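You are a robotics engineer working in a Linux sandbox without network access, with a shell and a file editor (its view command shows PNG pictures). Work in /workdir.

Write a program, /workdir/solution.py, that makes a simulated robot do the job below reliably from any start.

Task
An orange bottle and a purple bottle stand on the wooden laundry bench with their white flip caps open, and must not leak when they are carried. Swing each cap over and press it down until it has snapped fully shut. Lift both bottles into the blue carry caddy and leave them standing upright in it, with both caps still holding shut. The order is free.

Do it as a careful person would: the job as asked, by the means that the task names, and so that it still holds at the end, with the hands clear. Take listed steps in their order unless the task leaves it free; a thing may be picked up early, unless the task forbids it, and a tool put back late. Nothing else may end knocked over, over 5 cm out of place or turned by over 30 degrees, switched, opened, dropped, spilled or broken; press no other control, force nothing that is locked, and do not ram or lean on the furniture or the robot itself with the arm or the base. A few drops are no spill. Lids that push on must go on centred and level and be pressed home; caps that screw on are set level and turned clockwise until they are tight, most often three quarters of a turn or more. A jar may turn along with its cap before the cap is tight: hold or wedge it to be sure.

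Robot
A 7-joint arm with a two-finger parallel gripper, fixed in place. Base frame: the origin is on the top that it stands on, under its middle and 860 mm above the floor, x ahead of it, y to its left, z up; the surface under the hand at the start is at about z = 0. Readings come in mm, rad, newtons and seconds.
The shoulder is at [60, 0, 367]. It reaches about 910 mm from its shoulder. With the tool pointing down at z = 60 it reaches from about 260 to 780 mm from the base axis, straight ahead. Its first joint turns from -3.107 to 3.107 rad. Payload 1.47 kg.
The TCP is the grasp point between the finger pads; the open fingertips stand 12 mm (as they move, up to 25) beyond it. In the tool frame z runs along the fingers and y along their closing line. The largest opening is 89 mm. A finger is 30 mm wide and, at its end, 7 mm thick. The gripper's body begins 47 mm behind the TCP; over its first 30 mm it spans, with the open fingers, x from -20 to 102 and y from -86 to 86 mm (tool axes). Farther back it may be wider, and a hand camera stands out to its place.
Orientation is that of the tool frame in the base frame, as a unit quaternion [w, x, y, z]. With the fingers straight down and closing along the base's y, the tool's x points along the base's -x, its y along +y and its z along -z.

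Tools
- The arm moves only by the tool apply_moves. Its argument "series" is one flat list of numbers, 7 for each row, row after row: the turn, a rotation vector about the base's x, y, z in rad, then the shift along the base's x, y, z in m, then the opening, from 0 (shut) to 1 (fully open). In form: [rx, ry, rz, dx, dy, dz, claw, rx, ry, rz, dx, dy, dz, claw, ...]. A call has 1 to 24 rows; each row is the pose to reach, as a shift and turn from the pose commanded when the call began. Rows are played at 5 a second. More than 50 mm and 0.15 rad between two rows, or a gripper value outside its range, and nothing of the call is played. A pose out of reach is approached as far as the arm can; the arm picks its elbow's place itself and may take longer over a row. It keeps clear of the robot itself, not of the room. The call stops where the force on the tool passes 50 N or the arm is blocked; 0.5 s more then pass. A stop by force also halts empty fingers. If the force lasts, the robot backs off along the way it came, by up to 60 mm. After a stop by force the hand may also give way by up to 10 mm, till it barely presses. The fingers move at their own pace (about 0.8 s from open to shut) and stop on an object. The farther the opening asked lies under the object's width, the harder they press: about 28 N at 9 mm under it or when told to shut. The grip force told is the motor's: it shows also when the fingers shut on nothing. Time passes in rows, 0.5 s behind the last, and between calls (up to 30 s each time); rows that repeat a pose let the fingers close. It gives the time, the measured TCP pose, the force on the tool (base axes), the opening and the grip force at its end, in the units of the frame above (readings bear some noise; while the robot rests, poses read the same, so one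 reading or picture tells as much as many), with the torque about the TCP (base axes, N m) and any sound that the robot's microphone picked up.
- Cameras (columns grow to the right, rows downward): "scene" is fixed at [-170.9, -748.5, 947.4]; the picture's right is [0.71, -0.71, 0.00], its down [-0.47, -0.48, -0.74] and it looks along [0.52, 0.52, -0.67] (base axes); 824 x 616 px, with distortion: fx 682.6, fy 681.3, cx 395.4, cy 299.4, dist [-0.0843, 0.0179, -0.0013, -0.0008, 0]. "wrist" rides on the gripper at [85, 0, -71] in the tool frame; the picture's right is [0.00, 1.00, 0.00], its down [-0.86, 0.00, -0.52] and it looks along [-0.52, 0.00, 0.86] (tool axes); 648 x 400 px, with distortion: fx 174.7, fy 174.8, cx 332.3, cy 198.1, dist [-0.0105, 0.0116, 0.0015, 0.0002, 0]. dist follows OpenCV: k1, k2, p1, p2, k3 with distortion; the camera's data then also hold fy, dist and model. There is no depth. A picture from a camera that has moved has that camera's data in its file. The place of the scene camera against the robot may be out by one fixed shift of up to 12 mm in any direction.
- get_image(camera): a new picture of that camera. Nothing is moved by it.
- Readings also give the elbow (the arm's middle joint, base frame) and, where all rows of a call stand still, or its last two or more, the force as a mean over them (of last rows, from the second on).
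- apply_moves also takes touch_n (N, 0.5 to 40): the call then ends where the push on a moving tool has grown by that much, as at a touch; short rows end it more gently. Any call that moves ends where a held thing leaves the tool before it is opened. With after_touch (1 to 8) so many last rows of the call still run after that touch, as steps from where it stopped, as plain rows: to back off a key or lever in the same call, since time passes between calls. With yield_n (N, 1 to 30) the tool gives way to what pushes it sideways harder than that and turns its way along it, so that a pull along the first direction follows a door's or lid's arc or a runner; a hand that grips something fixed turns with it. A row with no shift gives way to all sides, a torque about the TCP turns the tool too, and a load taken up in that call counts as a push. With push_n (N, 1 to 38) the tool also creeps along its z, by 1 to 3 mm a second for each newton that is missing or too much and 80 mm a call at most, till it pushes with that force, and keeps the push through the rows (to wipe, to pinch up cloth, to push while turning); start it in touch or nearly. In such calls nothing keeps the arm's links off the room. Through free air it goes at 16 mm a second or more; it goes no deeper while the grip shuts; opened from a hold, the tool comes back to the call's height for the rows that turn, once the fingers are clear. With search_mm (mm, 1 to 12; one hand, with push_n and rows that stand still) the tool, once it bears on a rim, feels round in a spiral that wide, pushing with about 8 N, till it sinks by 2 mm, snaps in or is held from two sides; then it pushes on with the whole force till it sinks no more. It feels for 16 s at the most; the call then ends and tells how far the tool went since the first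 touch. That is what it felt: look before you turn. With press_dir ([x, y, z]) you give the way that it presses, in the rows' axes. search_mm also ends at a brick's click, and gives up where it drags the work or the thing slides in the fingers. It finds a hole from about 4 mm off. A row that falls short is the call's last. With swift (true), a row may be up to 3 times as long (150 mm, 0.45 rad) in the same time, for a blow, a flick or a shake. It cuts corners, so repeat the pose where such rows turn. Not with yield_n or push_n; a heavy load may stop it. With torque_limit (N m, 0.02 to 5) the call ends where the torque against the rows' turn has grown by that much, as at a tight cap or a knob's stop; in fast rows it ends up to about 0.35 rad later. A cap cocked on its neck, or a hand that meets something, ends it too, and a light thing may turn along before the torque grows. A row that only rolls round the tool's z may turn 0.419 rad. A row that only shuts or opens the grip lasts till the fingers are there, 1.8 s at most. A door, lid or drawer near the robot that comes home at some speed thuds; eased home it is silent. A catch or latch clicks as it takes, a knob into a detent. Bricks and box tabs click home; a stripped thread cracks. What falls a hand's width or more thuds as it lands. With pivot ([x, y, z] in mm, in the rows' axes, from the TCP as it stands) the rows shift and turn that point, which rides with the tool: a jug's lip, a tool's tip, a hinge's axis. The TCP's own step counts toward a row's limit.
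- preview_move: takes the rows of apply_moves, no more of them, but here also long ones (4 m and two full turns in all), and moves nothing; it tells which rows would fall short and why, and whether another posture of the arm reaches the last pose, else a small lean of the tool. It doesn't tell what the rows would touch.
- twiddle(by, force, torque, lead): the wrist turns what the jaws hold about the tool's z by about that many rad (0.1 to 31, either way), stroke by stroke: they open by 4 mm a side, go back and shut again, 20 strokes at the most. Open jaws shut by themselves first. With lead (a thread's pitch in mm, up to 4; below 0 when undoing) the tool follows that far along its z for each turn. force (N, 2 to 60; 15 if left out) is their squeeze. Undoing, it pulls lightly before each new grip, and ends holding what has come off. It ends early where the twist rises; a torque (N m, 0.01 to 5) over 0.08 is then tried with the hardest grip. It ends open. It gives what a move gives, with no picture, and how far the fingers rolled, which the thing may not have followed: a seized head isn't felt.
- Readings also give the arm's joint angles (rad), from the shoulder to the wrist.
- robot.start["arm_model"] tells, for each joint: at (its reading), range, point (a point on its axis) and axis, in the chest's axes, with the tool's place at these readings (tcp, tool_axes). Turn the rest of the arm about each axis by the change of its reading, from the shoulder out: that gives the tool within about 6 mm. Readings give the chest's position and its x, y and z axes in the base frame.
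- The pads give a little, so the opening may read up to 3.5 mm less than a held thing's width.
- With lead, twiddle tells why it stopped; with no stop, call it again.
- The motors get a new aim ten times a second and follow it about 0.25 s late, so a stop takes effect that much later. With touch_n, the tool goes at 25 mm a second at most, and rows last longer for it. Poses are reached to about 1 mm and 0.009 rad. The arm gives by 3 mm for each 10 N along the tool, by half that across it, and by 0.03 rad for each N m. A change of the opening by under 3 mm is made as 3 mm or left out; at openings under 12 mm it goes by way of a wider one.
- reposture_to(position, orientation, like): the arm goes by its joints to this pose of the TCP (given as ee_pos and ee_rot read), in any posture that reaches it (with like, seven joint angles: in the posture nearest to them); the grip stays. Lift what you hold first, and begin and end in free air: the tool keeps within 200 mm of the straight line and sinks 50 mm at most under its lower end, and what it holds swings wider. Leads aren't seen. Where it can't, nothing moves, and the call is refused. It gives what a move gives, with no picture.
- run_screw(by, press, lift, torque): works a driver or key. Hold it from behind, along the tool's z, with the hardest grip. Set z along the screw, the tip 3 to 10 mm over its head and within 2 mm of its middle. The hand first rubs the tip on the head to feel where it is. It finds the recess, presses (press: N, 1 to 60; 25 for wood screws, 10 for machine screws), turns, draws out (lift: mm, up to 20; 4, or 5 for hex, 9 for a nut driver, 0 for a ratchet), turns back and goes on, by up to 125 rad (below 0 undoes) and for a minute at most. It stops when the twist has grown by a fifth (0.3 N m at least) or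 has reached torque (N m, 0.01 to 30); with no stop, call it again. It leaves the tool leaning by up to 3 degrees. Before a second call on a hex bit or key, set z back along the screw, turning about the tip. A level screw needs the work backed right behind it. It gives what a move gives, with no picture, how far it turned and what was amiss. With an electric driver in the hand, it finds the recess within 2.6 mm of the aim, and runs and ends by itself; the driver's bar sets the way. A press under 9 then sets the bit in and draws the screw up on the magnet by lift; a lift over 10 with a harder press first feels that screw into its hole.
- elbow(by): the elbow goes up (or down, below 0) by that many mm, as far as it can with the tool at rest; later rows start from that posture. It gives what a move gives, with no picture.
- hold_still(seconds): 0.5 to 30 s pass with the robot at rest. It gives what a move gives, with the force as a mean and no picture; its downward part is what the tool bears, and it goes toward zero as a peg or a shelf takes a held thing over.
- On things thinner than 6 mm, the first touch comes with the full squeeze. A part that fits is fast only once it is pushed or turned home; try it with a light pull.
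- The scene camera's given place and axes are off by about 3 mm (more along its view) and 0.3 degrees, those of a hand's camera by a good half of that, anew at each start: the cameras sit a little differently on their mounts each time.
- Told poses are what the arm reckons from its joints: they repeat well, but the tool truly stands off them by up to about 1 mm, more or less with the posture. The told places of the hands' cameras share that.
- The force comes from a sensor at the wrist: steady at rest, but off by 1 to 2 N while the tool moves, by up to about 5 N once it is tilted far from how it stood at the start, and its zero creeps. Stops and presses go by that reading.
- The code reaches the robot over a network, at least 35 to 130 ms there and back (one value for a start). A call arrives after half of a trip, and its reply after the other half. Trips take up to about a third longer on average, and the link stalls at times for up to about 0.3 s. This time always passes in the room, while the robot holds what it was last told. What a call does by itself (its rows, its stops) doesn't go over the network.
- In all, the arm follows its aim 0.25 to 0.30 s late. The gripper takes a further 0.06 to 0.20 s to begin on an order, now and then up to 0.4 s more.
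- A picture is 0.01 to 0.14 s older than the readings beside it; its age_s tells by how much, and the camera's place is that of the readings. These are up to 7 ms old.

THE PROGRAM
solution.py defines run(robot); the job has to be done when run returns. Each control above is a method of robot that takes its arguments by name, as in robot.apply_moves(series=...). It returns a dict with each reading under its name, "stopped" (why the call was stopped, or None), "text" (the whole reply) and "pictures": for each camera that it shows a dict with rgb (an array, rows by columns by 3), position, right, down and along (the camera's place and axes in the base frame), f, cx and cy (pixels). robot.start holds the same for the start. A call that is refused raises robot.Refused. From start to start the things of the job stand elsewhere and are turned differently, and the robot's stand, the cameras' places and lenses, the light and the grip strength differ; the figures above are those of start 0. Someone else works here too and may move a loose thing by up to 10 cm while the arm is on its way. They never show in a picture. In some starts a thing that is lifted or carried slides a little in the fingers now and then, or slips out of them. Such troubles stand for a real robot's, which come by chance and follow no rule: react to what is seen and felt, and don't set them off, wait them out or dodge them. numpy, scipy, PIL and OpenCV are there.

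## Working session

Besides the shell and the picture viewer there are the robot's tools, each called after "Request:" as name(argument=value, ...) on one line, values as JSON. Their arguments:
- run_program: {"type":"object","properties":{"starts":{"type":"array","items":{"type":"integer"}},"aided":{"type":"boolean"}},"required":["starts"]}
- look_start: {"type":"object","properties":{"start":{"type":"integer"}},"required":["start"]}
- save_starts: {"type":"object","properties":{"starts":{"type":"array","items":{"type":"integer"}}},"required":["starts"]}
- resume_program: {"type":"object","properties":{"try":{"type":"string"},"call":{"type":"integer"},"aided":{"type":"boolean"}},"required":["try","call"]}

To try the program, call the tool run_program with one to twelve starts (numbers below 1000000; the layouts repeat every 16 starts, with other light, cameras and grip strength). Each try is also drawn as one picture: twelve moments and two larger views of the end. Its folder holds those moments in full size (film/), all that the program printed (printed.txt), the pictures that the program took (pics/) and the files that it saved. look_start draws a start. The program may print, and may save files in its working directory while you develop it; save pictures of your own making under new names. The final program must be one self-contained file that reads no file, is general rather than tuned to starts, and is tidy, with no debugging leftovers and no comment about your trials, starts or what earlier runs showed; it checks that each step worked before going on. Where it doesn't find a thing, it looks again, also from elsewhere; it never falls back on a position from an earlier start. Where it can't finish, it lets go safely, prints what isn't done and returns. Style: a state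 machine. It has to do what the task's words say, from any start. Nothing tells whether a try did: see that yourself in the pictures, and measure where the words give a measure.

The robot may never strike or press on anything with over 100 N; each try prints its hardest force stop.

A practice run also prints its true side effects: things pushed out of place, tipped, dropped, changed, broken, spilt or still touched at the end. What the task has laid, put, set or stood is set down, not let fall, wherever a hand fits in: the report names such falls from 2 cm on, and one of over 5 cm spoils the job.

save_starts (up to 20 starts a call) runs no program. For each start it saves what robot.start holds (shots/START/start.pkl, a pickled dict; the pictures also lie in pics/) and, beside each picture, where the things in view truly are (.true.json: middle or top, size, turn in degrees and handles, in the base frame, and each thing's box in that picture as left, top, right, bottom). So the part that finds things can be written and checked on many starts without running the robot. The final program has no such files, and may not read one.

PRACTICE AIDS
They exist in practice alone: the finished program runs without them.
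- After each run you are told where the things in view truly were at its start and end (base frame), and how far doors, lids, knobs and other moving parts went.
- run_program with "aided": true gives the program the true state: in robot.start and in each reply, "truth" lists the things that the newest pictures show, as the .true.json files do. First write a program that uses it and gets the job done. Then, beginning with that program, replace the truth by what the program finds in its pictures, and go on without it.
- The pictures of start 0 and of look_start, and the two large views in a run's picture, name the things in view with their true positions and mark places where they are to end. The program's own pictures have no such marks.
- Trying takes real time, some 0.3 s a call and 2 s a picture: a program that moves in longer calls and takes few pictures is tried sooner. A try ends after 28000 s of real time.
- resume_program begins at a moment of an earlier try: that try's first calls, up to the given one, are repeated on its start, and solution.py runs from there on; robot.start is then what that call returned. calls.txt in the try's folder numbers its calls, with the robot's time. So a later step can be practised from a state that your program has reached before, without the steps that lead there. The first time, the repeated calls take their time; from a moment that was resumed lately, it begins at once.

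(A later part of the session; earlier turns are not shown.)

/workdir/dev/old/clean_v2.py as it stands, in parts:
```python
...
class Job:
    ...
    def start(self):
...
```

View /workdir/runs/050_start129/film.png

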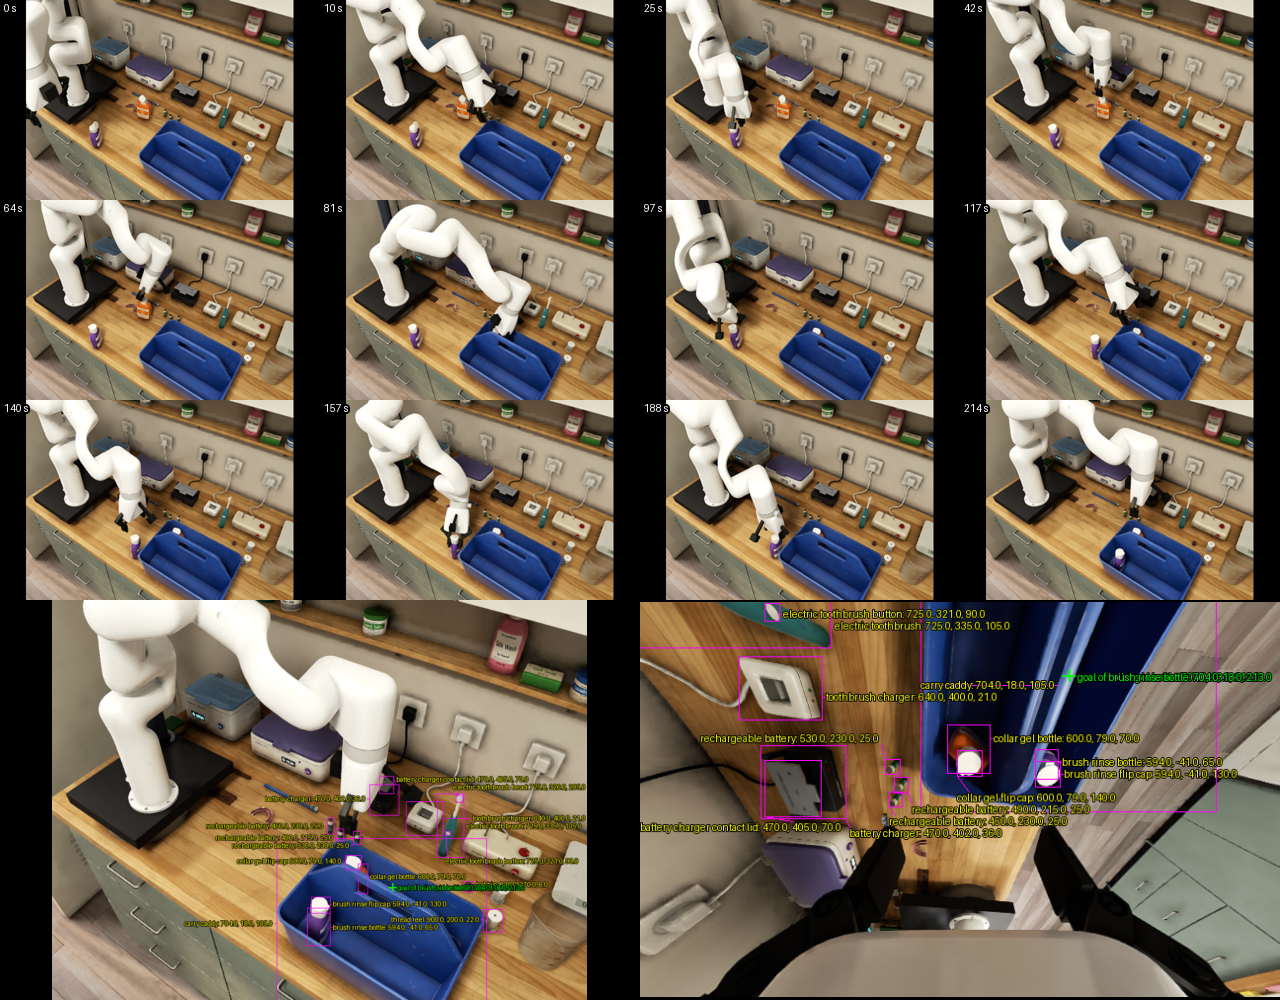

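View /workdir/runs/050_start128/film.png

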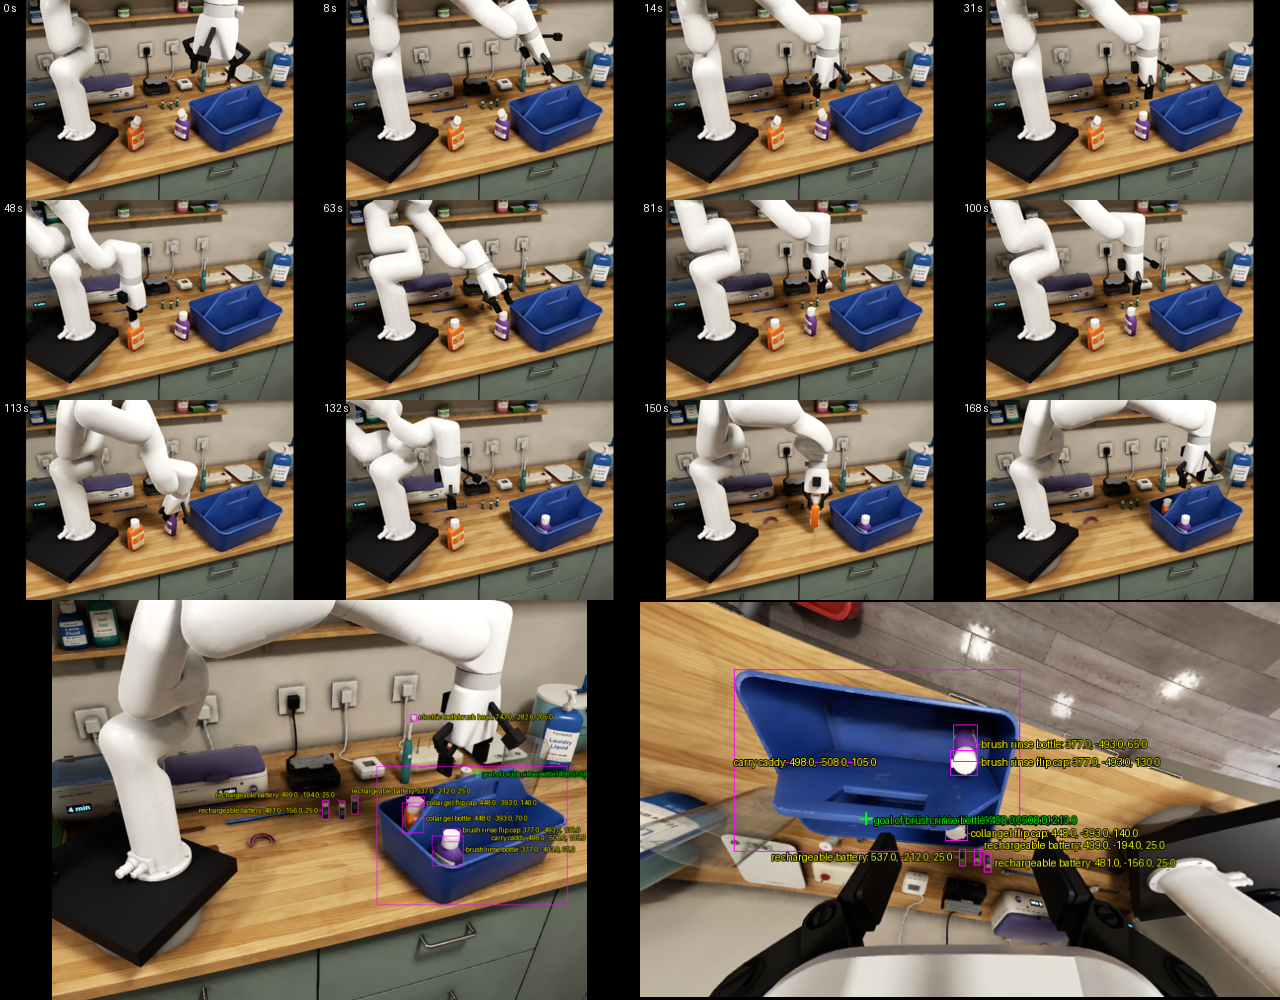

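View /workdir/runs/050_start133/film.png

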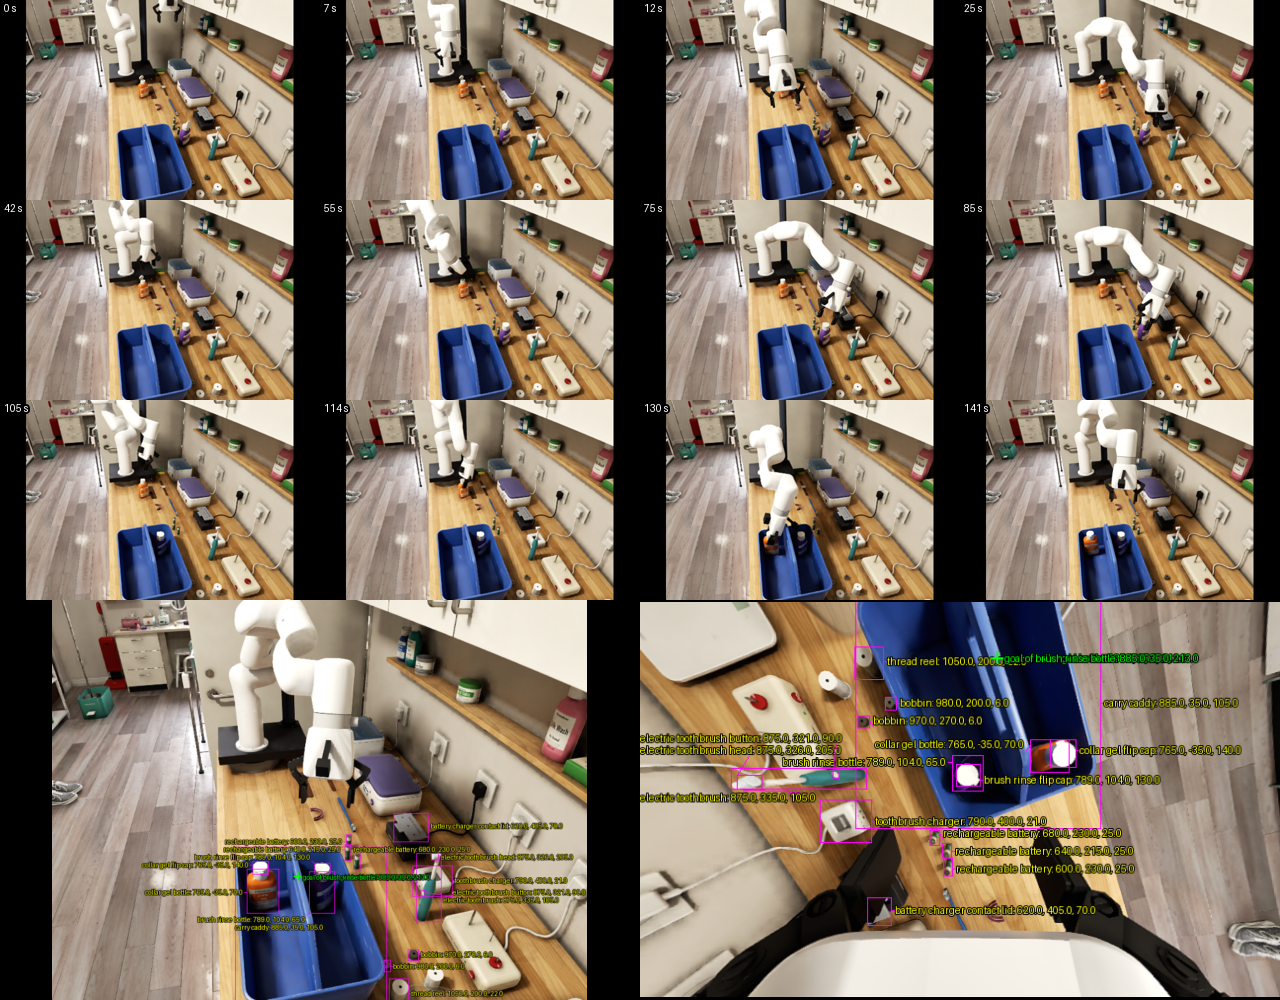

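View /workdir/runs/050_start134/film.png

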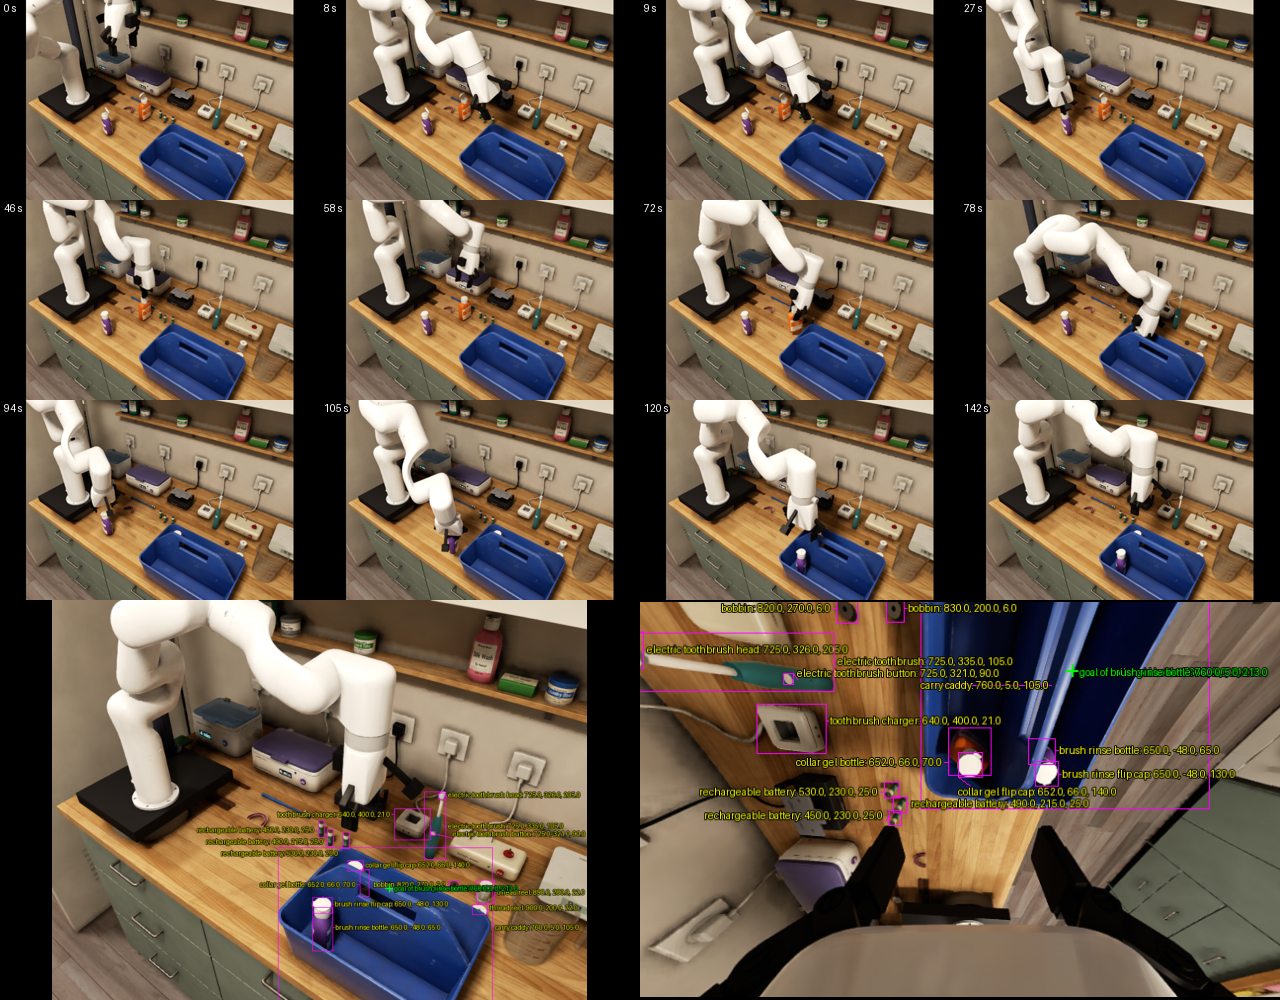

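```bash
cd /workdir; ls dev dev/old; for f in dev/*probe* dev/old/*probe*; do echo "--- $f"; cat $f; done 2>/dev/null | head -60; sed -n 68,98p runs/050_start134/calls.txt; grep -n "def " solution.py | sed -n 60,140p
```

```text
dev:
base.py
data.py
devcollar.py
devdrop.py
devlay.py
devlog.py
devtip.py
devunwind.py
e1.py
e2.py
e3.py
ed.py
ev_b.py
ev_c.py
ev_f.py
ev_g.py
ev_h.py
ev_i.py
ev_k.py
ev_k2.py
ev_l.py
ev_m.py
ev_o.py
ev_p.py
ev_r.py
ev_r2.py
ev_s.py
ev_t.py
ev_t2.py
ev_t3.py
ev_u.py
ld.py
lg.sh
mk.sh
old
ov_b.py
ov_c.py
ov_n.py
p0_head.py
p1_shapes.py
p2_vision.py
p3_arm.py
p4_plan.py
p5_job.py
pics.py
probe.py
probe2.py
probe3.py
sheet.py
stub_job.py
vis.py

dev/old:
clean_v1.py
clean_v2.py
p0_head.py
p1_shapes.py
p2_vision.py
p3_arm.py
p4_plan.py
v30
--- dev/probe.py


def run(robot):
    np.set_printoptions(precision=2,suppress=True,linewidth=200)
    arm=Arm(robot)
    def say(t): print(t,np.array(arm.readings['joint angles']),np.array(arm.readings['elbow']).round())
    say('start')
    ang=rad(10)
    def P(r,z,w,l,a=0): return np.r_[SHOULDER[:2]+bearing(ang+rad(a))[:2]*r,z,ang+rad(a+w),rad(l)]
    for q in ((380,340,0,0),(680,260,0,20),(380,340,0,0),(240,260,0,0),(240,260,90,0),(240,260,90,30),(380,340,0,0),(680,260,0,20),(240,260,-90,30),(680,260,0,20),(240,260,0,0),(680,260,0,20),(380,340,0,0)):
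        arm.follow(swing(arm.pose,P(*q),0),45);say(q)
    for k in range(2): arm.note(robot.hold_still(seconds=3));say('rest')
--- dev/probe2.py


def run(robot):
    np.set_printoptions(precision=1,suppress=True,linewidth=200)
    arm=Arm(robot);arm.claw=GRIP_OPENING/FULL_OPENING
    o=robot.get_image(camera='wrist');T={x['name']:x for x in o['truth']};robot.get_image(camera='scene')
    b=T.get('brush rinse bottle');c=T.get('brush rinse flip cap')
    r=arm.readings;print(r['t'],arm.pose[:3],np.degrees(arm.pose[3:]),'open',r['opening'],'grip',r['grip_force'],'F',r['contact_force'],'rel',b and np.array(b['centre'])-r['ee_pos'],b and b['tilt'],c and c['now'],r['text'])
--- dev/probe3.py


def run(robot):
    arm = Arm(robot)
    print(arm.pose, robot.start["joint angles"])
    for x, y in ((712, 29), (740, 40), (770, 40)):
        up = np.r_[arm.pos[:2], 254, arm.pose[3:]]
        print(x, y, arm.reaches([up, np.r_[x, y, 254, arm.pose[3:]]]))
--- dev/old/*probe*
68 97.5 s apply_moves
69 99.4 s apply_moves
70 102.6 s preview_move
71 104.6 s apply_moves
72 104.7 s preview_move
73 104.8 s get_image
74 107.8 s apply_moves
75 110.3 s apply_moves
76 112.0 s apply_moves
77 113.4 s apply_moves
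78 113.6 s preview_move
79 116.4 s apply_moves
80 116.5 s get_image
81 117.2 s preview_move
82 120.2 s apply_moves
83 122.6 s apply_moves
84 122.7 s get_image
85 124.2 s apply_moves
86 126.3 s apply_moves
87 127.9 s apply_moves
88 130.9 s apply_moves
89 132.2 s apply_moves
90 133.6 s apply_moves
91 133.8 s preview_move
92 137.0 s apply_moves
93 138.1 s apply_moves
94 138.2 s get_image
95 138.9 s preview_move
96 140.1 s apply_moves
97 140.2 s get_image
98 141.6 s apply_moves
508:    def box(xs, ys, zs):
526:def closing_points(opening):
531:def from_shoulder(poses):
538:def spare_reach(poses):
547:def strain(poses):
555:def in_steps(corners, step):
566:def swing(corners):
579:    def __init__(self, robot):
585:    def note(self, reply):
591:    def pos(self):
595:    def rot(self):
599:    def pose(self):
604:    def opening(self):
608:    def drift(self):
613:    def rows(self, path):
617:    def series(self, rows):
620:    def reaches(self, corners):
628:    def play(self, path, **guard):
639:    def follow(self, corners, step, **guard):
642:    def move(self, pose, step=40, **guard):
645:    def rise(self, height, step=30):
648:    def rise_to(self, z):
653:    def set_opening(self, opening):
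657:    def unwind(self, pose):
663:    def picture(self, camera):
677:def clearance(poses, points, obstacles):
683:def tightness(gap, wanted=16.0, least=2.0):
691:    def __init__(self, views, bottle, caddy):
701:    def cell(self, points):
705:    def distance(self, points):
708:    def risk(self, poses, points):
713:    def crowding(self, points):
718:def ranked(poses, cost):
724:def varied(poses, cost, count=16):
735:def held_points(points, bottle, pose):
740:def lookouts(direction):
747:def caddy_viewing_poses(caddy):
755:def viewing_poses(bottle, obstacles):
770:def fingertips_at(point, heading, lean):
776:def sweep_path(bottle, heading, lean):
787:def sweep_paths(bottle, obstacles):
795:def righted(bottle, grip):
801:def placements(bottle, grip, caddy, obstacles):
815:def face_grasps(bottle):
821:def collar_grasps(bottle):
827:def grasps(bottle, caddy, obstacles):
840:def tilt_vector(bottle):
846:def righting_swings(bottle, obstacles):
864:def fallen_grasp(bottle, lean):
871:def standing_spots(bottle, grip, direction, obstacles, clutter):
886:def fallen_grasps(bottle, direction, obstacles, clutter):
897:def strokes(points, shifts, obstacles, clutter):
907:def righting_strokes(bottle, obstacles, clutter):
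919:def dragging_strokes(bottle, direction, obstacles, clutter):
937:def route(corners, points, obstacles, least_height):
954:def effort(path):
959:def routes(start, end, points, obstacles, least_height, stops=()):
970:def lifting_places(spot, load, obstacles, clutter):
981:def carry_plans(bottle, grip, start, load, caddy, obstacles, clutter):
1027:    def __init__(self, robot):
1040:    def run(self):
1048:    def after_refusal(self, state):
1058:    def things(self):
1061:    def obstacles(self):
1064:    def clutter(self):
1067:    def lacks(self, bottle):
1076:    def in_work_area(self, point):
1080:    def forget_views(self):
1084:    def move_caddy(self, seen):
1091:    def take_in(self, seen, view, in_place):
1106:    def look(self, camera="wrist"):
1110:    def look_round(self):
1119:    def still_there(self, bottle):
1132:    def others_have_moved(self):
1147:    def reachable(self, poses, onward, points, obstacles, heights):
1156:    def travel(self, poses, onward=None, opening=FULL_OPENING):
1172:    def take(self, pose, widest):
1187:    def line_up(self, plan, opening):
1196:    def stroke(self, plan, force):
1212:    def hand_and_load(self):
1215:    def holding(self):
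```

```bash
cd /workdir; sed -n 1210,1440p solution.py
```

```text
        return shift

    def hand_and_load(self):
        return np.vstack([hand_points(self.arm.opening), held_points(self.bottle.outline, self.bottle, self.grip_pose)])

    def holding(self):
        return self.arm.opening > self.arm.claw * FULL_OPENING + 4

    def new_slide(self):
        """How far the bottle has sunk since the last check if the fingers have had to close on its collar."""
        if not self.holding() or self.arm.opening > self.grip_width - 3.5:
            return 0.0
        self.grip_pose, self.grip_width = shifted(self.grip_pose, UP * SLIDE_TO_COLLAR), self.arm.opening
        self.bottle.shaken = True
        return SLIDE_TO_COLLAR

    def set_down(self, pose):
        """Lower the bottle, which may have slid in the fingers, till it is felt to stand."""
        arm = self.arm
        if arm.pos[2] > pose[2] + FEELING_HEIGHT + 5 and arm.opening > 2 * CAP_RADIUS + 2.5:
            arm.move(shifted(pose, UP * FEELING_HEIGHT), 25)
        if not self.holding():
            return False
        touched = not arm.move(shifted(pose, -18 * UP), 8, touch_n=4)
        return arm.pos[2] < pose[2] + self.new_slide() + SMALL_SLIDE and touched and self.holding()

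    def note_place(self):
        """Note where the bottle is now that the hand has set it down."""
        bottle, turn = self.bottle, self.arm.rot @ hand_axes(self.grip_pose).T
        bottle.pos, bottle.rot = self.arm.pos + turn @ (bottle.pos - self.grip_pose[:3]), turn @ bottle.rot
        if bottle.rot[2, 2] > np.cos(rad(15)):
            bottle.pos[2], bottle.rot = Caddy.FLOOR * self.caddy.contains(bottle.pos), about_z(bottle.yaw)

    def let_go(self, opening):
        """Open, and draw the fingers back along their length."""
        self.grip_pose = None
        self.arm.set_opening(opening)
        back = -self.arm.rot[:, 2] if abs(self.arm.pose[4]) > rad(45) else UP
        self.arm.move(shifted(self.arm.pose, back * RETREAT), 20)

    def leave_here(self, height):
        """Set the bottle down straight below the hand, which holds it on the ground at this height, and let go."""
        self.set_down(np.r_[self.arm.pos[:2], height, self.arm.pose[3:]])
        if not self.holding():
            return self.lost_it()
        self.note_place()
        self.let_go(self.grip_width + 14)
        return State.CHOOSE

    def lost_it(self):
        """The bottle left the fingers: look for it below the hand first, and doubt its cap."""
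        bottle, self.grip_pose = self.bottle, None
        bottle.pos, bottle.rot = self.arm.pos * [1, 1, 0], np.eye(3)
        bottle.fell, bottle.shaken, bottle.rightings, bottle.blocked_leans = True, True, 0, []
        self.recent_views.clear()
        self.caddy.measured = False
        self.arm.rise_to(260)
        self.arm.set_opening(FULL_OPENING)
        return State.CHOOSE

    # ---- the states

    def start(self):
        seen = find_caddy([self.look("scene")])
        if seen:
            self.move_caddy(seen)
        self.direction = from_shoulder(np.r_[seen.pos if seen else self.arm.pos, 0, 0])[1]
        home = lookouts(self.direction)[0]
        self.arm.move(np.r_[home[:3], self.arm.pose[3:]])
        self.arm.unwind(home)
        return State.CHOOSE

    def choose(self):
        if self.arm.drift > (SLIGHT_DRIFT if self.fell_short else LARGE_DRIFT) and self.tries[State.UNWIND] < 24:
            return State.UNWIND
        if not self.caddy.measured:
            self.tries[State.MEASURE_CADDY] += 1
            if self.tries[State.MEASURE_CADDY] > 15:
                return State.FINISH
            return State.FIND_CADDY if self.caddy.pos is None else State.MEASURE_CADDY
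        waiting = [bottle for bottle in self.bottles
                   if not bottle.given_up and (self.lacks(bottle) or not bottle.views)]
        if not waiting:
            return State.FINISH
        bottle = self.bottle = min(waiting, key=self.urgency)
        if bottle.pos is None:
            state = State.SEARCH
        elif not bottle.views:
            state = State.INSPECT
        elif bottle.lying:
            state = State.STAND_UP
        elif not bottle.upright:
            state = self.way_to_right(bottle)
        else:
            state = State.GRIP if bottle.sealed else State.FOLD_CAP
        bottle.tries[state] += 1
        bottle.given_up = bottle.tries[state] > MOST_TRIES[state]
        return State.CHOOSE if bottle.given_up else state

    def urgency(self, bottle):
        """First know where both are and check the last step; then the caps; then carry, the nearer one first."""
        if bottle.pos is None:
            return (False,)
        unchecked = bottle is self.bottle and not bottle.views
        order = self.caddy.distance(bottle.middle) // 40 if bottle.sealed else bottle is not self.bottle
        return (True, not unchecked, not self.lacks(bottle), bottle.sealed, bottle.tries[State.GRIP] // 2, order,
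                bottle is not self.bottle)

    def way_to_right(self, bottle):
        """The ways to deal with a leaning bottle, taken in turn."""
        in_caddy = self.caddy.contains(bottle.middle)
        ways = [State.SWING_UP, State.SWING_UP if in_caddy else State.STAND_UP, State.STROKE_UP]
        bottle.rightings += 1
        return ways[(bottle.rightings - 1) % len(ways)]

    def unwind(self):
        """Take the hand high over the bench and bring the joints back to mid range."""
        home = lookouts(self.direction)[self.tries[State.UNWIND] % 3]
        self.tries[State.UNWIND] += 1
        if self.travel(home[None]) is None:
            self.arm.rise_to(home[2])
        self.arm.unwind(home)
        self.fell_short = False
        return State.CHOOSE

    def find_caddy(self):
        for view in self.look_round():
            seen = find_caddy([view])
            if seen:
                self.move_caddy(seen)
                self.direction = from_shoulder(np.r_[seen.pos, 0, 0])[1]
                break
        return State.CHOOSE

    def measure_caddy(self):
        if self.travel(caddy_viewing_poses(self.caddy)) is not None:
            seen = find_caddy([self.look()])
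            if seen is None:
                self.caddy.pos = None
            else:
                self.caddy.measured = np.linalg.norm(seen.pos - self.caddy.pos) < 45
                self.move_caddy(seen)
                self.caddy.in_scene = fit_caddy(self.look("scene"), [self.caddy.place])
        return State.CHOOSE

    def search(self):
        bottle = self.bottle
        least = 0.2 if bottle.tries[State.SEARCH] < 3 else -0.3
        for view in self.look_round():
            for seen in find_bottle(bottle, view, self.caddy):
                new = all(np.linalg.norm(seen.pos - lead) > 40 for lead in bottle.false_leads)
                if seen.match > least and new and self.in_work_area(seen.pos):
                    bottle.pos, bottle.rot, bottle.flap = seen.pos, seen.rot, seen.flap
                    return State.CHOOSE
        bottle.false_leads = []
        return State.CHOOSE

    def inspect(self):
        bottle = self.bottle
        poses = viewing_poses(bottle, self.obstacles())
        for view in list(self.recent_views)[-1:]:
            as_before = np.linalg.norm(carried(poses, HAND_CAMERA)[:, 0] - view.origin, axis=1) < 45
            poses = poses[np.argsort(as_before, kind="stable")]
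        for _ in range(3):
            index = self.travel(poses)
            if index is None:
                break
            view = self.look()
            sightings = [(np.linalg.norm(seen.middle(bottle) - bottle.middle), seen)
                         for seen in find_bottle(bottle, view, self.caddy)
                         if seen.match > GOOD_MATCH and self.in_work_area(seen.pos)]
            if sightings:
                moved, seen = max(sightings, key=lambda pair: pair[1].match - pair[0] / 500)
                self.take_in(seen, view, moved < 45)
                return State.CHOOSE
            poses = poses[np.argsort(abs(wrap(poses[:, 3] - poses[index, 3])) < rad(45), kind="stable")]
        bottle.false_leads.append(bottle.pos)
        bottle.pos = None
        return State.CHOOSE

    def fold_cap(self):
        bottle, arm = self.bottle, self.arm
        paths = sweep_paths(bottle, self.obstacles())[2 * (bottle.tries[State.FOLD_CAP] // 3):]
        hovers = paths[:, 0].copy()
        hovers[:, :3] = bottle.pos + UP * (bottle.height + 80)
        index = self.travel(hovers, paths)
        if index is None or not self.still_there(bottle):
            return State.CHOOSE
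        path = sweep_path(bottle, *paths[index, 0, 3:])
        self.forget_views()
        arm.claw, arm.heard = 0.0, ""
        if arm.move(path[0], 12) and arm.move(path[1], 10, touch_n=6):
            arm.follow(path[2:], 4, touch_n=6)
            if np.linalg.norm(arm.pos - path[-1, :3]) < 12:
                return State.PRESS_CAP
        arm.rise(50, 12)
        return State.CHOOSE

    def press_cap(self):
        bottle, arm = self.bottle, self.arm
        above = sweep_path(bottle, *arm.pose[3:])[-1]
        for force in PRESS_FORCES:
            arm.move(shifted(above, -UP * (12 + 0.6 * force)), 2.5, touch_n=force)
            flap_top = arm.pos[2] - above[2] + 14
            arm.rise(8, 4)
            if "click" in arm.heard:
                bottle.snap_force = force
            bottle.snapped = force >= bottle.snap_force and -3 < flap_top < FLAP_THICKNESS + 3
            if bottle.snapped or flap_top <= -3:
                break
        if bottle.snapped:
            bottle.flap, bottle.shaken = 0.0, False
        arm.rise(45, 15)
        return State.CHOOSE

    def stand_up(self):
        bottle, arm = self.bottle, self.arm
        if self.caddy.contains(bottle.middle):
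            bottle.given_up = True          # the hand does not fit down to the caddy's floor
            return State.CHOOSE
        self.look("scene")
        clutter = self.clutter()
        grips, cost = fallen_grasps(bottle, self.direction, self.obstacles(), clutter)
        if cost.min(initial=np.inf) > 25 and bottle.tries[State.DRAG] < 3:
            return State.DRAG
        if arm.drift > SLIGHT_DRIFT:
            self.unwind()
        index = self.travel(drawn_back(grips, FALLEN_APPROACH), grips)
        if index is None:
            return State.DRAG
        if not self.still_there(bottle):
```

```bash
cd /workdir; cmp solution.py dev/old/clean_v2.py && cat > solution.py <<'E'
def run(robot):
    print(robot.start["stopped"])
    print(robot.start["text"])
E
```

```text
(no output)
```

Request:
resume_program(try="050_start134", call=75)

```text
start 134: the program ran to its end; ended at 110 s after 0 calls; force stops 0; side effects: brush rinse is still touched; picture: runs/051_start134/film.png
truly, at the start (base frame, mm): collar gel flip cap middle [367.0, 179.0, 149.0], turned to 70.0 degrees (shut 0.0, open 150.0); brush rinse flip cap middle [302.0, -4.0, 139.0], turned to 70.0 degrees (shut 0.0, open 150.0); collar gel bottle middle [382.0, 178.0, 66.0], turned 85.0 degrees; carry caddy middle [760.0, 5.0, 105.0], turned 0.0 degrees; brush rinse bottle middle [296.0, -18.0, 61.0], turned -23.0 degrees
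truly, at the end (base frame, mm): collar gel flip cap middle [652.0, 66.0, 140.0], turned to -0.0 degrees (shut 0.0, open 150.0); brush rinse flip cap middle [650.0, -47.0, 130.0], turned to -0.0 degrees (shut 0.0, open 150.0); collar gel bottle middle [652.0, 66.0, 70.0], turned 61.0 degrees; carry caddy middle [760.0, 5.0, 105.0], turned 0.0 degrees; brush rinse bottle middle [650.0, -47.0, 65.0], turned -60.0 degrees; rechargeable battery middle [530.0, 230.0, 25.0], turned 0.0 degrees; laundry bench middle top drawer middle [620.0, 49.0, -201.0], slid to 0.0 (shut 0.0, open 390.0); thread reel middle [900.0, 200.0, 22.0], turned 0.0 degrees; bobbin middle [820.0, 270.0, 6.0], turned 0.0 degrees; electric toothbrush button middle [725.0, 321.0, 90.0], slid to -0.0 (shut 0.0, open 3.0); electric toothbrush middle [725.0, 335.0, 105.0], turned 0.0 degrees; electric toothbrush head middle [725.0, 326.0, 205.0], turned to -0.0 degrees (shut 0.0, open 360.0); thread reel middle [890.0, 280.0, 22.0], turned 0.0 degrees
truly, parts that move: collar gel flip cap turns from 0 (shut) to 150 (open) degrees: 70 at the start, 0 to 70 on the way, -0 at the end; brush rinse flip cap turns from 0 (shut) to 150 (open) degrees: 70 at the start, -0 to 70 on the way, -0 at the end; electric toothbrush head turns from 0 (shut) to 360 (open) degrees: -0 at the start, -0 to -0 on the way, -0 at the end; electric toothbrush button slides from 0 (shut) to 3 (open) mm: -0 at the start, -0 to -0 on the way, -0 at the end; ultraviolet steriliser start button slides from 0 (shut) to 3 (open) mm: -0 at the start, -0 to -0 on the way, -0 at the end; battery charger contact lid turns from 0 (shut) to 160 (open) degrees: -0 at the start, -0 to -0 on the way, -0 at the end; ultraviolet steriliser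 lid turns from 0 (shut) to 100 (open) degrees: -0 at the start, -0 to -0 on the way, -0 at the end; laundry bench middle top drawer slides from 0 (shut) to 390 (open) mm: 0 at the start, 0 to 0 on the way, 0 at the end
stopped in row 6: the force on the tool changed by as much as was asked; the commanded pose now lies on the row's line, as far along as the tool got
t: 110.3
ee_pos: [650.5, -47.3, 108.9]
ee_rot: [-0.088, 0.849, -0.499, -0.153]
contact_force: [0.2, 0.2, -1.5]
wrist_torque: [-0.08, 0.05, -0.01]
opening: 35.2
grip_force: 27.7
joint angles: [-0.119, 0.869, -0.079, 1.384, 0.363, 1.152, 0.693]
elbow: [314.9, -35.1, 516.0]
joints allow a turn about the tool's z of: [2.618, -4.363]
chest position: [-0.1, -0.1, 367.1]
chest axes: [[1.0, 0.0, 0.0], [0.0, 1.0, 0.0], [0.0, 0.0, 1.0]]
stopped in row 6: the force on the tool changed by as much as was asked; the commanded pose now lies on the row's line, as far along as the tool got
```

```bash
cd /workdir; sed -n 1440,1550p dev/old/clean_v2.py
```

```text
        if not self.still_there(bottle):
            return State.CHOOSE
        grip = fallen_grasp(bottle, grips[index, 4])
        spots = varied(*standing_spots(bottle, grip, self.direction, self.obstacles(), clutter))[0]
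        if not self.take(grip, 2 * HALF_WIDTH):
            bottle.blocked_leans.append(grip[4])
            return State.CHOOSE
        clear = drawn_back(spots, RETREAT)
        ways_out = np.stack([clear, shifted(clear, UP * TRAVEL_HEIGHT)], axis=1)
        index, path = self.reachable(spots, ways_out, self.hand_and_load(), [*self.obstacles(), clutter],
                                     (SKIM_HEIGHT,))
        if index is None or not (arm.follow(path, 30) and self.set_down(spots[index])):
            return State.PUT_BACK
        self.note_place()
        self.let_go(FULL_OPENING)
        return State.CHOOSE

    def drag(self):
        bottle, clutter = self.bottle, self.clutter()
        bottle.tries[State.DRAG] += 1
        if bottle.views:
            shift = self.stroke(lambda: dragging_strokes(bottle, self.direction, self.obstacles(), clutter), 8)
            bottle.pos, bottle.blocked_leans = bottle.pos + shift, []
        return State.CHOOSE

    def swing_up(self):
        bottle = self.bottle
        path = self.line_up(lambda: righting_swings(bottle, self.obstacles()), PINCH_OPENING)
        if path is None or not self.take(path[0], 2 * CAP_RADIUS):
            return State.CHOOSE
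        self.arm.follow(self.arm.pose + path[1:] - path[0], 6)
        return self.leave_here(righted(bottle, self.grip_pose)[0])

    def stroke_up(self):
        bottle, clutter = self.bottle, self.clutter()
        shift = self.stroke(lambda: righting_strokes(bottle, self.obstacles(), clutter), 4)
        bottle.pos = bottle.pos + shift / 2
        return State.CHOOSE

    def grip(self):
        bottle = self.bottle
        grips, openings = (options[bottle.useless_grips:] for options in grasps(bottle, self.caddy, self.obstacles()))
        index = self.travel(shifted(grips, UP * 75), grips, openings)
        top, yaw = bottle.top, bottle.yaw
        if index is None or self.others_have_moved() or not self.still_there(bottle):
            return State.CHOOSE
        correction = np.r_[bottle.top - top, wrap(bottle.yaw - yaw), 0]
        return State.CARRY if self.take(grips[index] + correction, 2 * HALF_DEPTH) else State.CHOOSE

    def carry(self):
        bottle, arm = self.bottle, self.arm
        clutter, blocked = self.clutter(), []
        for _ in range(3):
            plans = carry_plans(bottle, self.grip_pose, arm.pose, self.hand_and_load(), self.caddy, self.obstacles(),
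                                clutter)
            spot, path = next(((spot, path) for spot, path in plans
                               if all(np.linalg.norm(spot[:2] - other[:2]) > 10 for other in blocked)
                               and arm.reaches([*path, spot])), (None, None))
            if spot is None:
                break
            path = in_steps([arm.pose, *path], 6)
            check = np.argmax(path[:, 2] > self.grip_pose[2] + CHECKING_HEIGHT)
            # The reach depends on the posture that the arm has taken on the way, so ask again while still low.
            on_course = arm.follow(path[:check + 1], CARRY_STEP) and arm.reaches([*path[check:], spot])
            if self.new_slide() or on_course and self.others_have_moved():
                return State.PUT_BACK
            descent = in_steps([path[-1], shifted(spot, UP * FEELING_HEIGHT)], CARRY_STEP)
            if not (on_course and arm.play(np.vstack([in_steps(path[check:], CARRY_STEP), path[-1], descent]))):
                break
            if self.set_down(shifted(spot, UP * self.new_slide())):
                self.note_place()
                self.let_go(RELEASE_OPENING)
                bottle.fell = False
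                return State.CHOOSE
            if not self.holding():
                break
            blocked.append(spot)
        if self.holding():
            bottle.useless_grips += 1
            self.fell_short = True
        return State.PUT_BACK

    def put_back(self):
        """Stand a bottle that cannot be carried on right here if it is low over the bench, else where it was."""
        bottle, arm = self.bottle, self.arm
        self.new_slide()
        *aside, height = arm.pos - self.grip_pose[:3]
        low = bottle.upright and height < CHECKING_HEIGHT + 10 and not self.caddy.contains(arm.pos)
        if self.holding() and not low and np.hypot(*aside) > 10:
            obstacles = [*self.obstacles(), self.clutter()]
            least = SKIM_HEIGHT if self.caddy.measured else CARRY_HEIGHT + 30
            arm.follow(route([arm.pose, self.grip_pose], self.hand_and_load(), obstacles, least), 30)
        return self.leave_here(self.grip_pose[2])

    def finish(self):
        if self.caddy.pos is None:
            print("Not done: the caddy was not found.")
        for bottle in self.bottles if self.caddy.pos is not None else ():
            if self.lacks(bottle):
                print(f"Not done: the {bottle.colour} bottle {' and '.join(self.lacks(bottle))}.")
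            elif bottle.fell:
                print(f"Not done as asked: the {bottle.colour} bottle fell into the caddy instead of being set down.")
        if self.grip_pose is not None:
            self.arm.move(shifted(self.arm.pose, UP * (20 - self.arm.pos[2])), 8, touch_n=4)
            self.let_go(FULL_OPENING)
        self.arm.rise_to(300)
        return State.DONE


def run(robot):
    Job(robot).run()
```

Request:
resume_program(try="050_start129", call=74)

```text
start 129: the program ran to its end; ended at 111 s after 0 calls; force stops 0; side effects: none; picture: runs/052_start129/film.png
truly, at the start (base frame, mm): collar gel flip cap middle [369.0, 147.0, 149.0], turned to 70.0 degrees (shut 0.0, open 150.0); brush rinse flip cap middle [294.0, -92.0, 139.0], turned to 70.0 degrees (shut 0.0, open 150.0); collar gel bottle middle [365.0, 162.0, 66.0], turned -166.0 degrees; carry caddy middle [704.0, 18.0, 105.0], turned 179.0 degrees; brush rinse bottle middle [280.0, -99.0, 61.0], turned -63.0 degrees
truly, at the end (base frame, mm): collar gel flip cap middle [600.0, 79.0, 140.0], turned to -0.0 degrees (shut 0.0, open 150.0); brush rinse flip cap middle [470.0, -39.0, 126.0], turned to -0.0 degrees (shut 0.0, open 150.0); collar gel bottle middle [600.0, 79.0, 70.0], turned -122.0 degrees; carry caddy middle [704.0, 18.0, 105.0], turned 179.0 degrees; brush rinse bottle middle [470.0, -39.0, 61.0], turned -66.0 degrees; rechargeable battery middle [490.0, 215.0, 25.0], turned 0.0 degrees; rechargeable battery middle [530.0, 230.0, 25.0], turned 0.0 degrees; rechargeable battery middle [450.0, 230.0, 25.0], turned 0.0 degrees; mouth guard middle [270.0, 180.0, 5.0], turned 0.0 degrees; electric toothbrush head middle [725.0, 326.0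, 205.0], turned to -0.0 degrees (shut 0.0, open 360.0); electric toothbrush button middle [725.0, 321.0, 90.0], slid to -0.0 (shut 0.0, open 3.0); toothbrush middle [292.0, 270.0, 9.0], turned -90.0 degrees
truly, parts that move: collar gel flip cap turns from 0 (shut) to 150 (open) degrees: 70 at the start, -0 to 70 on the way, -0 at the end; brush rinse flip cap turns from 0 (shut) to 150 (open) degrees: 70 at the start, 0 to 70 on the way, -0 at the end; electric toothbrush head turns from 0 (shut) to 360 (open) degrees: -0 at the start, -0 to -0 on the way, -0 at the end; electric toothbrush button slides from 0 (shut) to 3 (open) mm: -0 at the start, -0 to -0 on the way, -0 at the end; ultraviolet steriliser start button slides from 0 (shut) to 3 (open) mm: -0 at the start, -0 to -0 on the way, -0 at the end; battery charger contact lid turns from 0 (shut) to 160 (open) degrees: -0 at the start, -0 to -0 on the way, -0 at the end; ultraviolet steriliser lid turns from 0 (shut) to 100 (open) degrees: -0 at the start, -0 to -0 on the way, -0 at the end; laundry bench middle top drawer slides from 0 (shut) to 390 (open) mm: 0 at the start, 0 to 0 on the way, 0 at the end
stopped in row 5: the held thing left the tool; the commanded pose is now the measured one
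t: 110.9
ee_pos: [523.7, -37.2, 243.5]
ee_rot: [-0.086, 0.849, -0.499, -0.15]
contact_force: [0.1, 0.1, -0.4]
wrist_torque: [-0.01, 0.01, 0.03]
opening: 24.4
grip_force: 0.1
joint angles: [-0.129, 0.253, -0.077, 1.958, 0.3, 1.185, 0.707]
elbow: [182.0, -19.9, 637.9]
joints allow a turn about the tool's z of: [2.443, -3.84]
chest position: [-0.1, -0.0, 367.2]
chest axes: [[1.0, 0.0, 0.0], [0.0, 1.0, 0.0], [0.0, 0.0, 1.0]]
heard: thud
stopped in row 5: the held thing left the tool; the commanded pose is now the measured one
```

Request:
resume_program(try="050_start135", call=74)

```text
start 135: the program ran to its end; ended at 116 s after 0 calls; force stops 0; side effects: collar gel tipped; picture: runs/053_start135/film.png
truly, at the start (base frame, mm): collar gel flip cap middle [229.0, 92.0, 149.0], turned to 70.0 degrees (shut 0.0, open 150.0); brush rinse flip cap middle [502.0, 9.0, 139.0], turned to 70.0 degrees (shut 0.0, open 150.0); collar gel bottle middle [233.0, 77.0, 66.0], turned 15.0 degrees; carry caddy middle [891.0, -40.0, 105.0], turned 3.0 degrees; brush rinse bottle middle [489.0, 1.0, 61.0], turned -60.0 degrees
truly, at the end (base frame, mm): collar gel flip cap middle [667.0, 10.0, 20.0], turned to 0.1 degrees (shut 0.0, open 150.0); brush rinse flip cap middle [795.0, 23.0, 130.0], turned to -0.0 degrees (shut 0.0, open 150.0); collar gel bottle middle [597.0, 1.0, 20.0], turned -83.0 degrees; carry caddy middle [891.0, -40.0, 105.0], turned 3.0 degrees; brush rinse bottle middle [795.0, 23.0, 65.0], turned -53.0 degrees; rechargeable battery middle [590.0, 215.0, 25.0], turned 0.0 degrees; rechargeable battery middle [550.0, 230.0, 25.0], turned 0.0 degrees; mouth guard middle [370.0, 180.0, 5.0], turned 0.0 degrees; laundry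 bench middle top drawer middle [720.0, 49.0, -201.0], slid to 0.0 (shut 0.0, open 390.0); toothbrush middle [392.0, 270.0, 9.0], turned -90.0 degrees
truly, parts that move: collar gel flip cap turns from 0 (shut) to 150 (open) degrees: 70 at the start, 0 to 70 on the way, 0.1 at the end; brush rinse flip cap turns from 0 (shut) to 150 (open) degrees: 70 at the start, 0 to 70 on the way, -0 at the end; electric toothbrush head turns from 0 (shut) to 360 (open) degrees: -0 at the start, -0 to -0 on the way, -0 at the end; ultraviolet steriliser start button slides from 0 (shut) to 3 (open) mm: -0 at the start, -0 to -0 on the way, -0 at the end; battery charger contact lid turns from 0 (shut) to 160 (open) degrees: -0 at the start, -0 to -0 on the way, -0 at the end; laundry bench middle top drawer slides from 0 (shut) to 390 (open) mm: 0 at the start, 0 to 0 on the way, 0 at the end; ultraviolet steriliser lid turns from 0 (shut) to 100 (open) degrees: -0 at the start, -0 to -0 on the way, -0 at the end; ultrasonic cleaner lid turns from 0 (shut) to 100 (open) degrees: -0 at the start, -0 to -0 on the way, -0 at the end
stopped in row 19: the held thing left the tool; the commanded pose is now the measured one
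t: 115.7
ee_pos: [554.7, -62.7, 133.8]
ee_rot: [0.146, -0.542, 0.822, 0.092]
contact_force: [-0.2, 0.1, 0.7]
wrist_torque: [-0.06, 0.0, 0.0]
opening: 24.4
grip_force: 0.1
joint angles: [2.079, -0.572, -2.307, 2.199, -0.141, 0.501, 1.773]
elbow: [186.1, -146.2, 593.9]
joints allow a turn about the tool's z of: [1.745, -5.411]
chest position: [-0.1, -0.0, 367.0]
chest axes: [[1.0, 0.0, 0.0], [0.0, 1.0, 0.0], [0.0, 0.0, 1.0]]
stopped in row 19: the held thing left the tool; the commanded pose is now the measured one
```

Request:
resume_program(try="050_start128", call=55)

```text
start 128: the program ran to its end; ended at 74 s after 0 calls; force stops 0; side effects: brush rinse is still touched; brush rinse cap is still touched; picture: runs/054_start128/film.png
truly, at the start (base frame, mm): collar gel flip cap middle [170.0, -202.0, 149.0], turned to 70.0 degrees (shut 0.0, open 150.0); brush rinse flip cap middle [309.0, -326.0, 139.0], turned to 70.0 degrees (shut 0.0, open 150.0); collar gel bottle middle [175.0, -187.0, 66.0], turned 163.0 degrees; carry caddy middle [498.0, -508.0, 105.0], turned -35.0 degrees; brush rinse bottle middle [324.0, -330.0, 61.0], turned 78.0 degrees
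truly, at the end (base frame, mm): collar gel flip cap middle [175.0, -187.0, 136.0], turned to -0.0 degrees (shut 0.0, open 150.0); brush rinse flip cap middle [345.0, -286.0, 127.0], turned to -0.0 degrees (shut 0.0, open 150.0); collar gel bottle middle [175.0, -187.0, 66.0], turned 163.0 degrees; carry caddy middle [498.0, -508.0, 105.0], turned -35.0 degrees; brush rinse bottle middle [336.0, -279.0, 63.0], turned 55.0 degrees; rechargeable battery middle [481.0, -156.0, 25.0], turned -45.0 degrees; rechargeable battery middle [537.0, -212.0, 25.0], turned -45.0 degrees; mouth guard middle [318.0, -64.0, 5.0], turned -45.0 degrees; toothbrush middle [398.0, -16.0, 9.0], turned -135.0 degrees; ultraviolet steriliser start button middle [458.0, 48.0, 40.0], slid to -0.0 (shut 0.0, open 3.0); battery charger contact lid middle [619.0, -46.0, 70.0], turned to -0.0 degrees (shut 0.0, open 160.0); battery charger middle [616.0, -48.0, 36.0], turned -45.0 degrees; laundry bench middle top drawer middle [473.0, -404.0, -201.0], slid to 0.0 (shut 0.0, open 390.0); electric toothbrush button middle [739.0, -286.0, 90.0], slid to -0.0 (shut 0.0, open 3.0); electric toothbrush head middle [743.0, -282.0, 205.0], turned to -0.0 degrees (shut 0.0, open 360.0); electric toothbrush middle [750.0, -276.0, 105.0], turned -45.0 degrees
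truly, parts that move: collar gel flip cap turns from 0 (shut) to 150 (open) degrees: 70 at the start, 0 to 70 on the way, -0 at the end; brush rinse flip cap turns from 0 (shut) to 150 (open) degrees: 70 at the start, 0 to 70 on the way, -0 at the end; electric toothbrush button slides from 0 (shut) to 3 (open) mm: -0 at the start, -0 to -0 on the way, -0 at the end; battery charger contact lid turns from 0 (shut) to 160 (open) degrees: -0 at the start, -0 to -0 on the way, -0 at the end; ultraviolet steriliser start button slides from 0 (shut) to 3 (open) mm: -0 at the start, -0 to -0 on the way, -0 at the end; laundry bench middle top drawer slides from 0 (shut) to 390 (open) mm: 0 at the start, 0 to 0 on the way, 0 at the end; laundry bench left top drawer slides from 0 (shut) to 390 (open) mm: 0 at the start, 0 to 0 on the way, 0 at the end; electric toothbrush head turns from 0 (shut) to 360 (open) degrees: -0 at the start, -0 to -0 on the way, -0 at the end
stopped in row 2: the force on the tool changed by as much as was asked; the commanded pose now lies on the row's line, as far along as the tool got
t: 74.2
ee_pos: [346.7, -281.6, 145.0]
ee_rot: [-0.304, -0.437, 0.832, -0.159]
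contact_force: [0.5, 0.8, 0.7]
wrist_torque: [0.02, 0.05, -0.03]
opening: 34.8
grip_force: 27.3
joint angles: [-2.185, -1.164, 1.838, 2.435, 0.723, 0.705, 1.269]
elbow: [259.9, 195.1, 470.0]
joints allow a turn about the tool's z of: [2.094, -5.411]
chest position: [-0.0, 0.2, 367.1]
chest axes: [[1.0, 0.0, 0.0], [0.0, 1.0, 0.0], [0.0, 0.0, 1.0]]
stopped in row 2: the force on the tool changed by as much as was asked; the commanded pose now lies on the row's line, as far along as the tool got
```

```bash
cd /workdir; cp dev/old/clean_v2.py solution.py; cmp solution.py runs/050_start137/solution.py && echo "identical to the tried program"; wc -l solution.py; python3 -c "import ast;ast.parse(open('solution.py').read());print('parses')"; grep -n -i -E "open\(|truth|pickle|imwrite|\.save|import os|start [0-9]|debug|TODO" solution.py; grep -n "print(" solution.py; sed -n 1,30p solution.py
```

```text
identical to the tried program
1550 solution.py
parses
425:    def flap_stands_open(self):
1099:            if bottle.snapped and in_doubt and BottleFit(bottle, [view]).flap_stands_open():
1536:            print("Not done: the caddy was not found.")
1539:                print(f"Not done: the {bottle.colour} bottle {' and '.join(self.lacks(bottle))}.")
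1541:                print(f"Not done as asked: the {bottle.colour} bottle fell into the caddy instead of being set down.")
"""Snap the flip caps of two bottles shut and stand the bottles in the carry caddy.

Lengths are in mm and angles in rad, in the robot's base frame. A hand pose is
[x, y, z, heading, lean]: the TCP, the bearing of the hand's camera side, and how far
the fingers tilt from straight down toward that bearing. The closing line stays level.
"""
import itertools
from collections import Counter, deque
from dataclasses import dataclass, field
from enum import Enum, auto

import cv2
import numpy as np
from scipy.spatial.transform import Rotation

UP = np.array([0.0, 0.0, 1.0])
rad = np.radians


def wrap(angle):
    return (angle + np.pi) % (2 * np.pi) - np.pi


def bearing(angle):
    return np.array([np.cos(angle), np.sin(angle), 0.0])


def yaw_of(rot):
    return np.arctan2(rot[1, 0], rot[0, 0])
```

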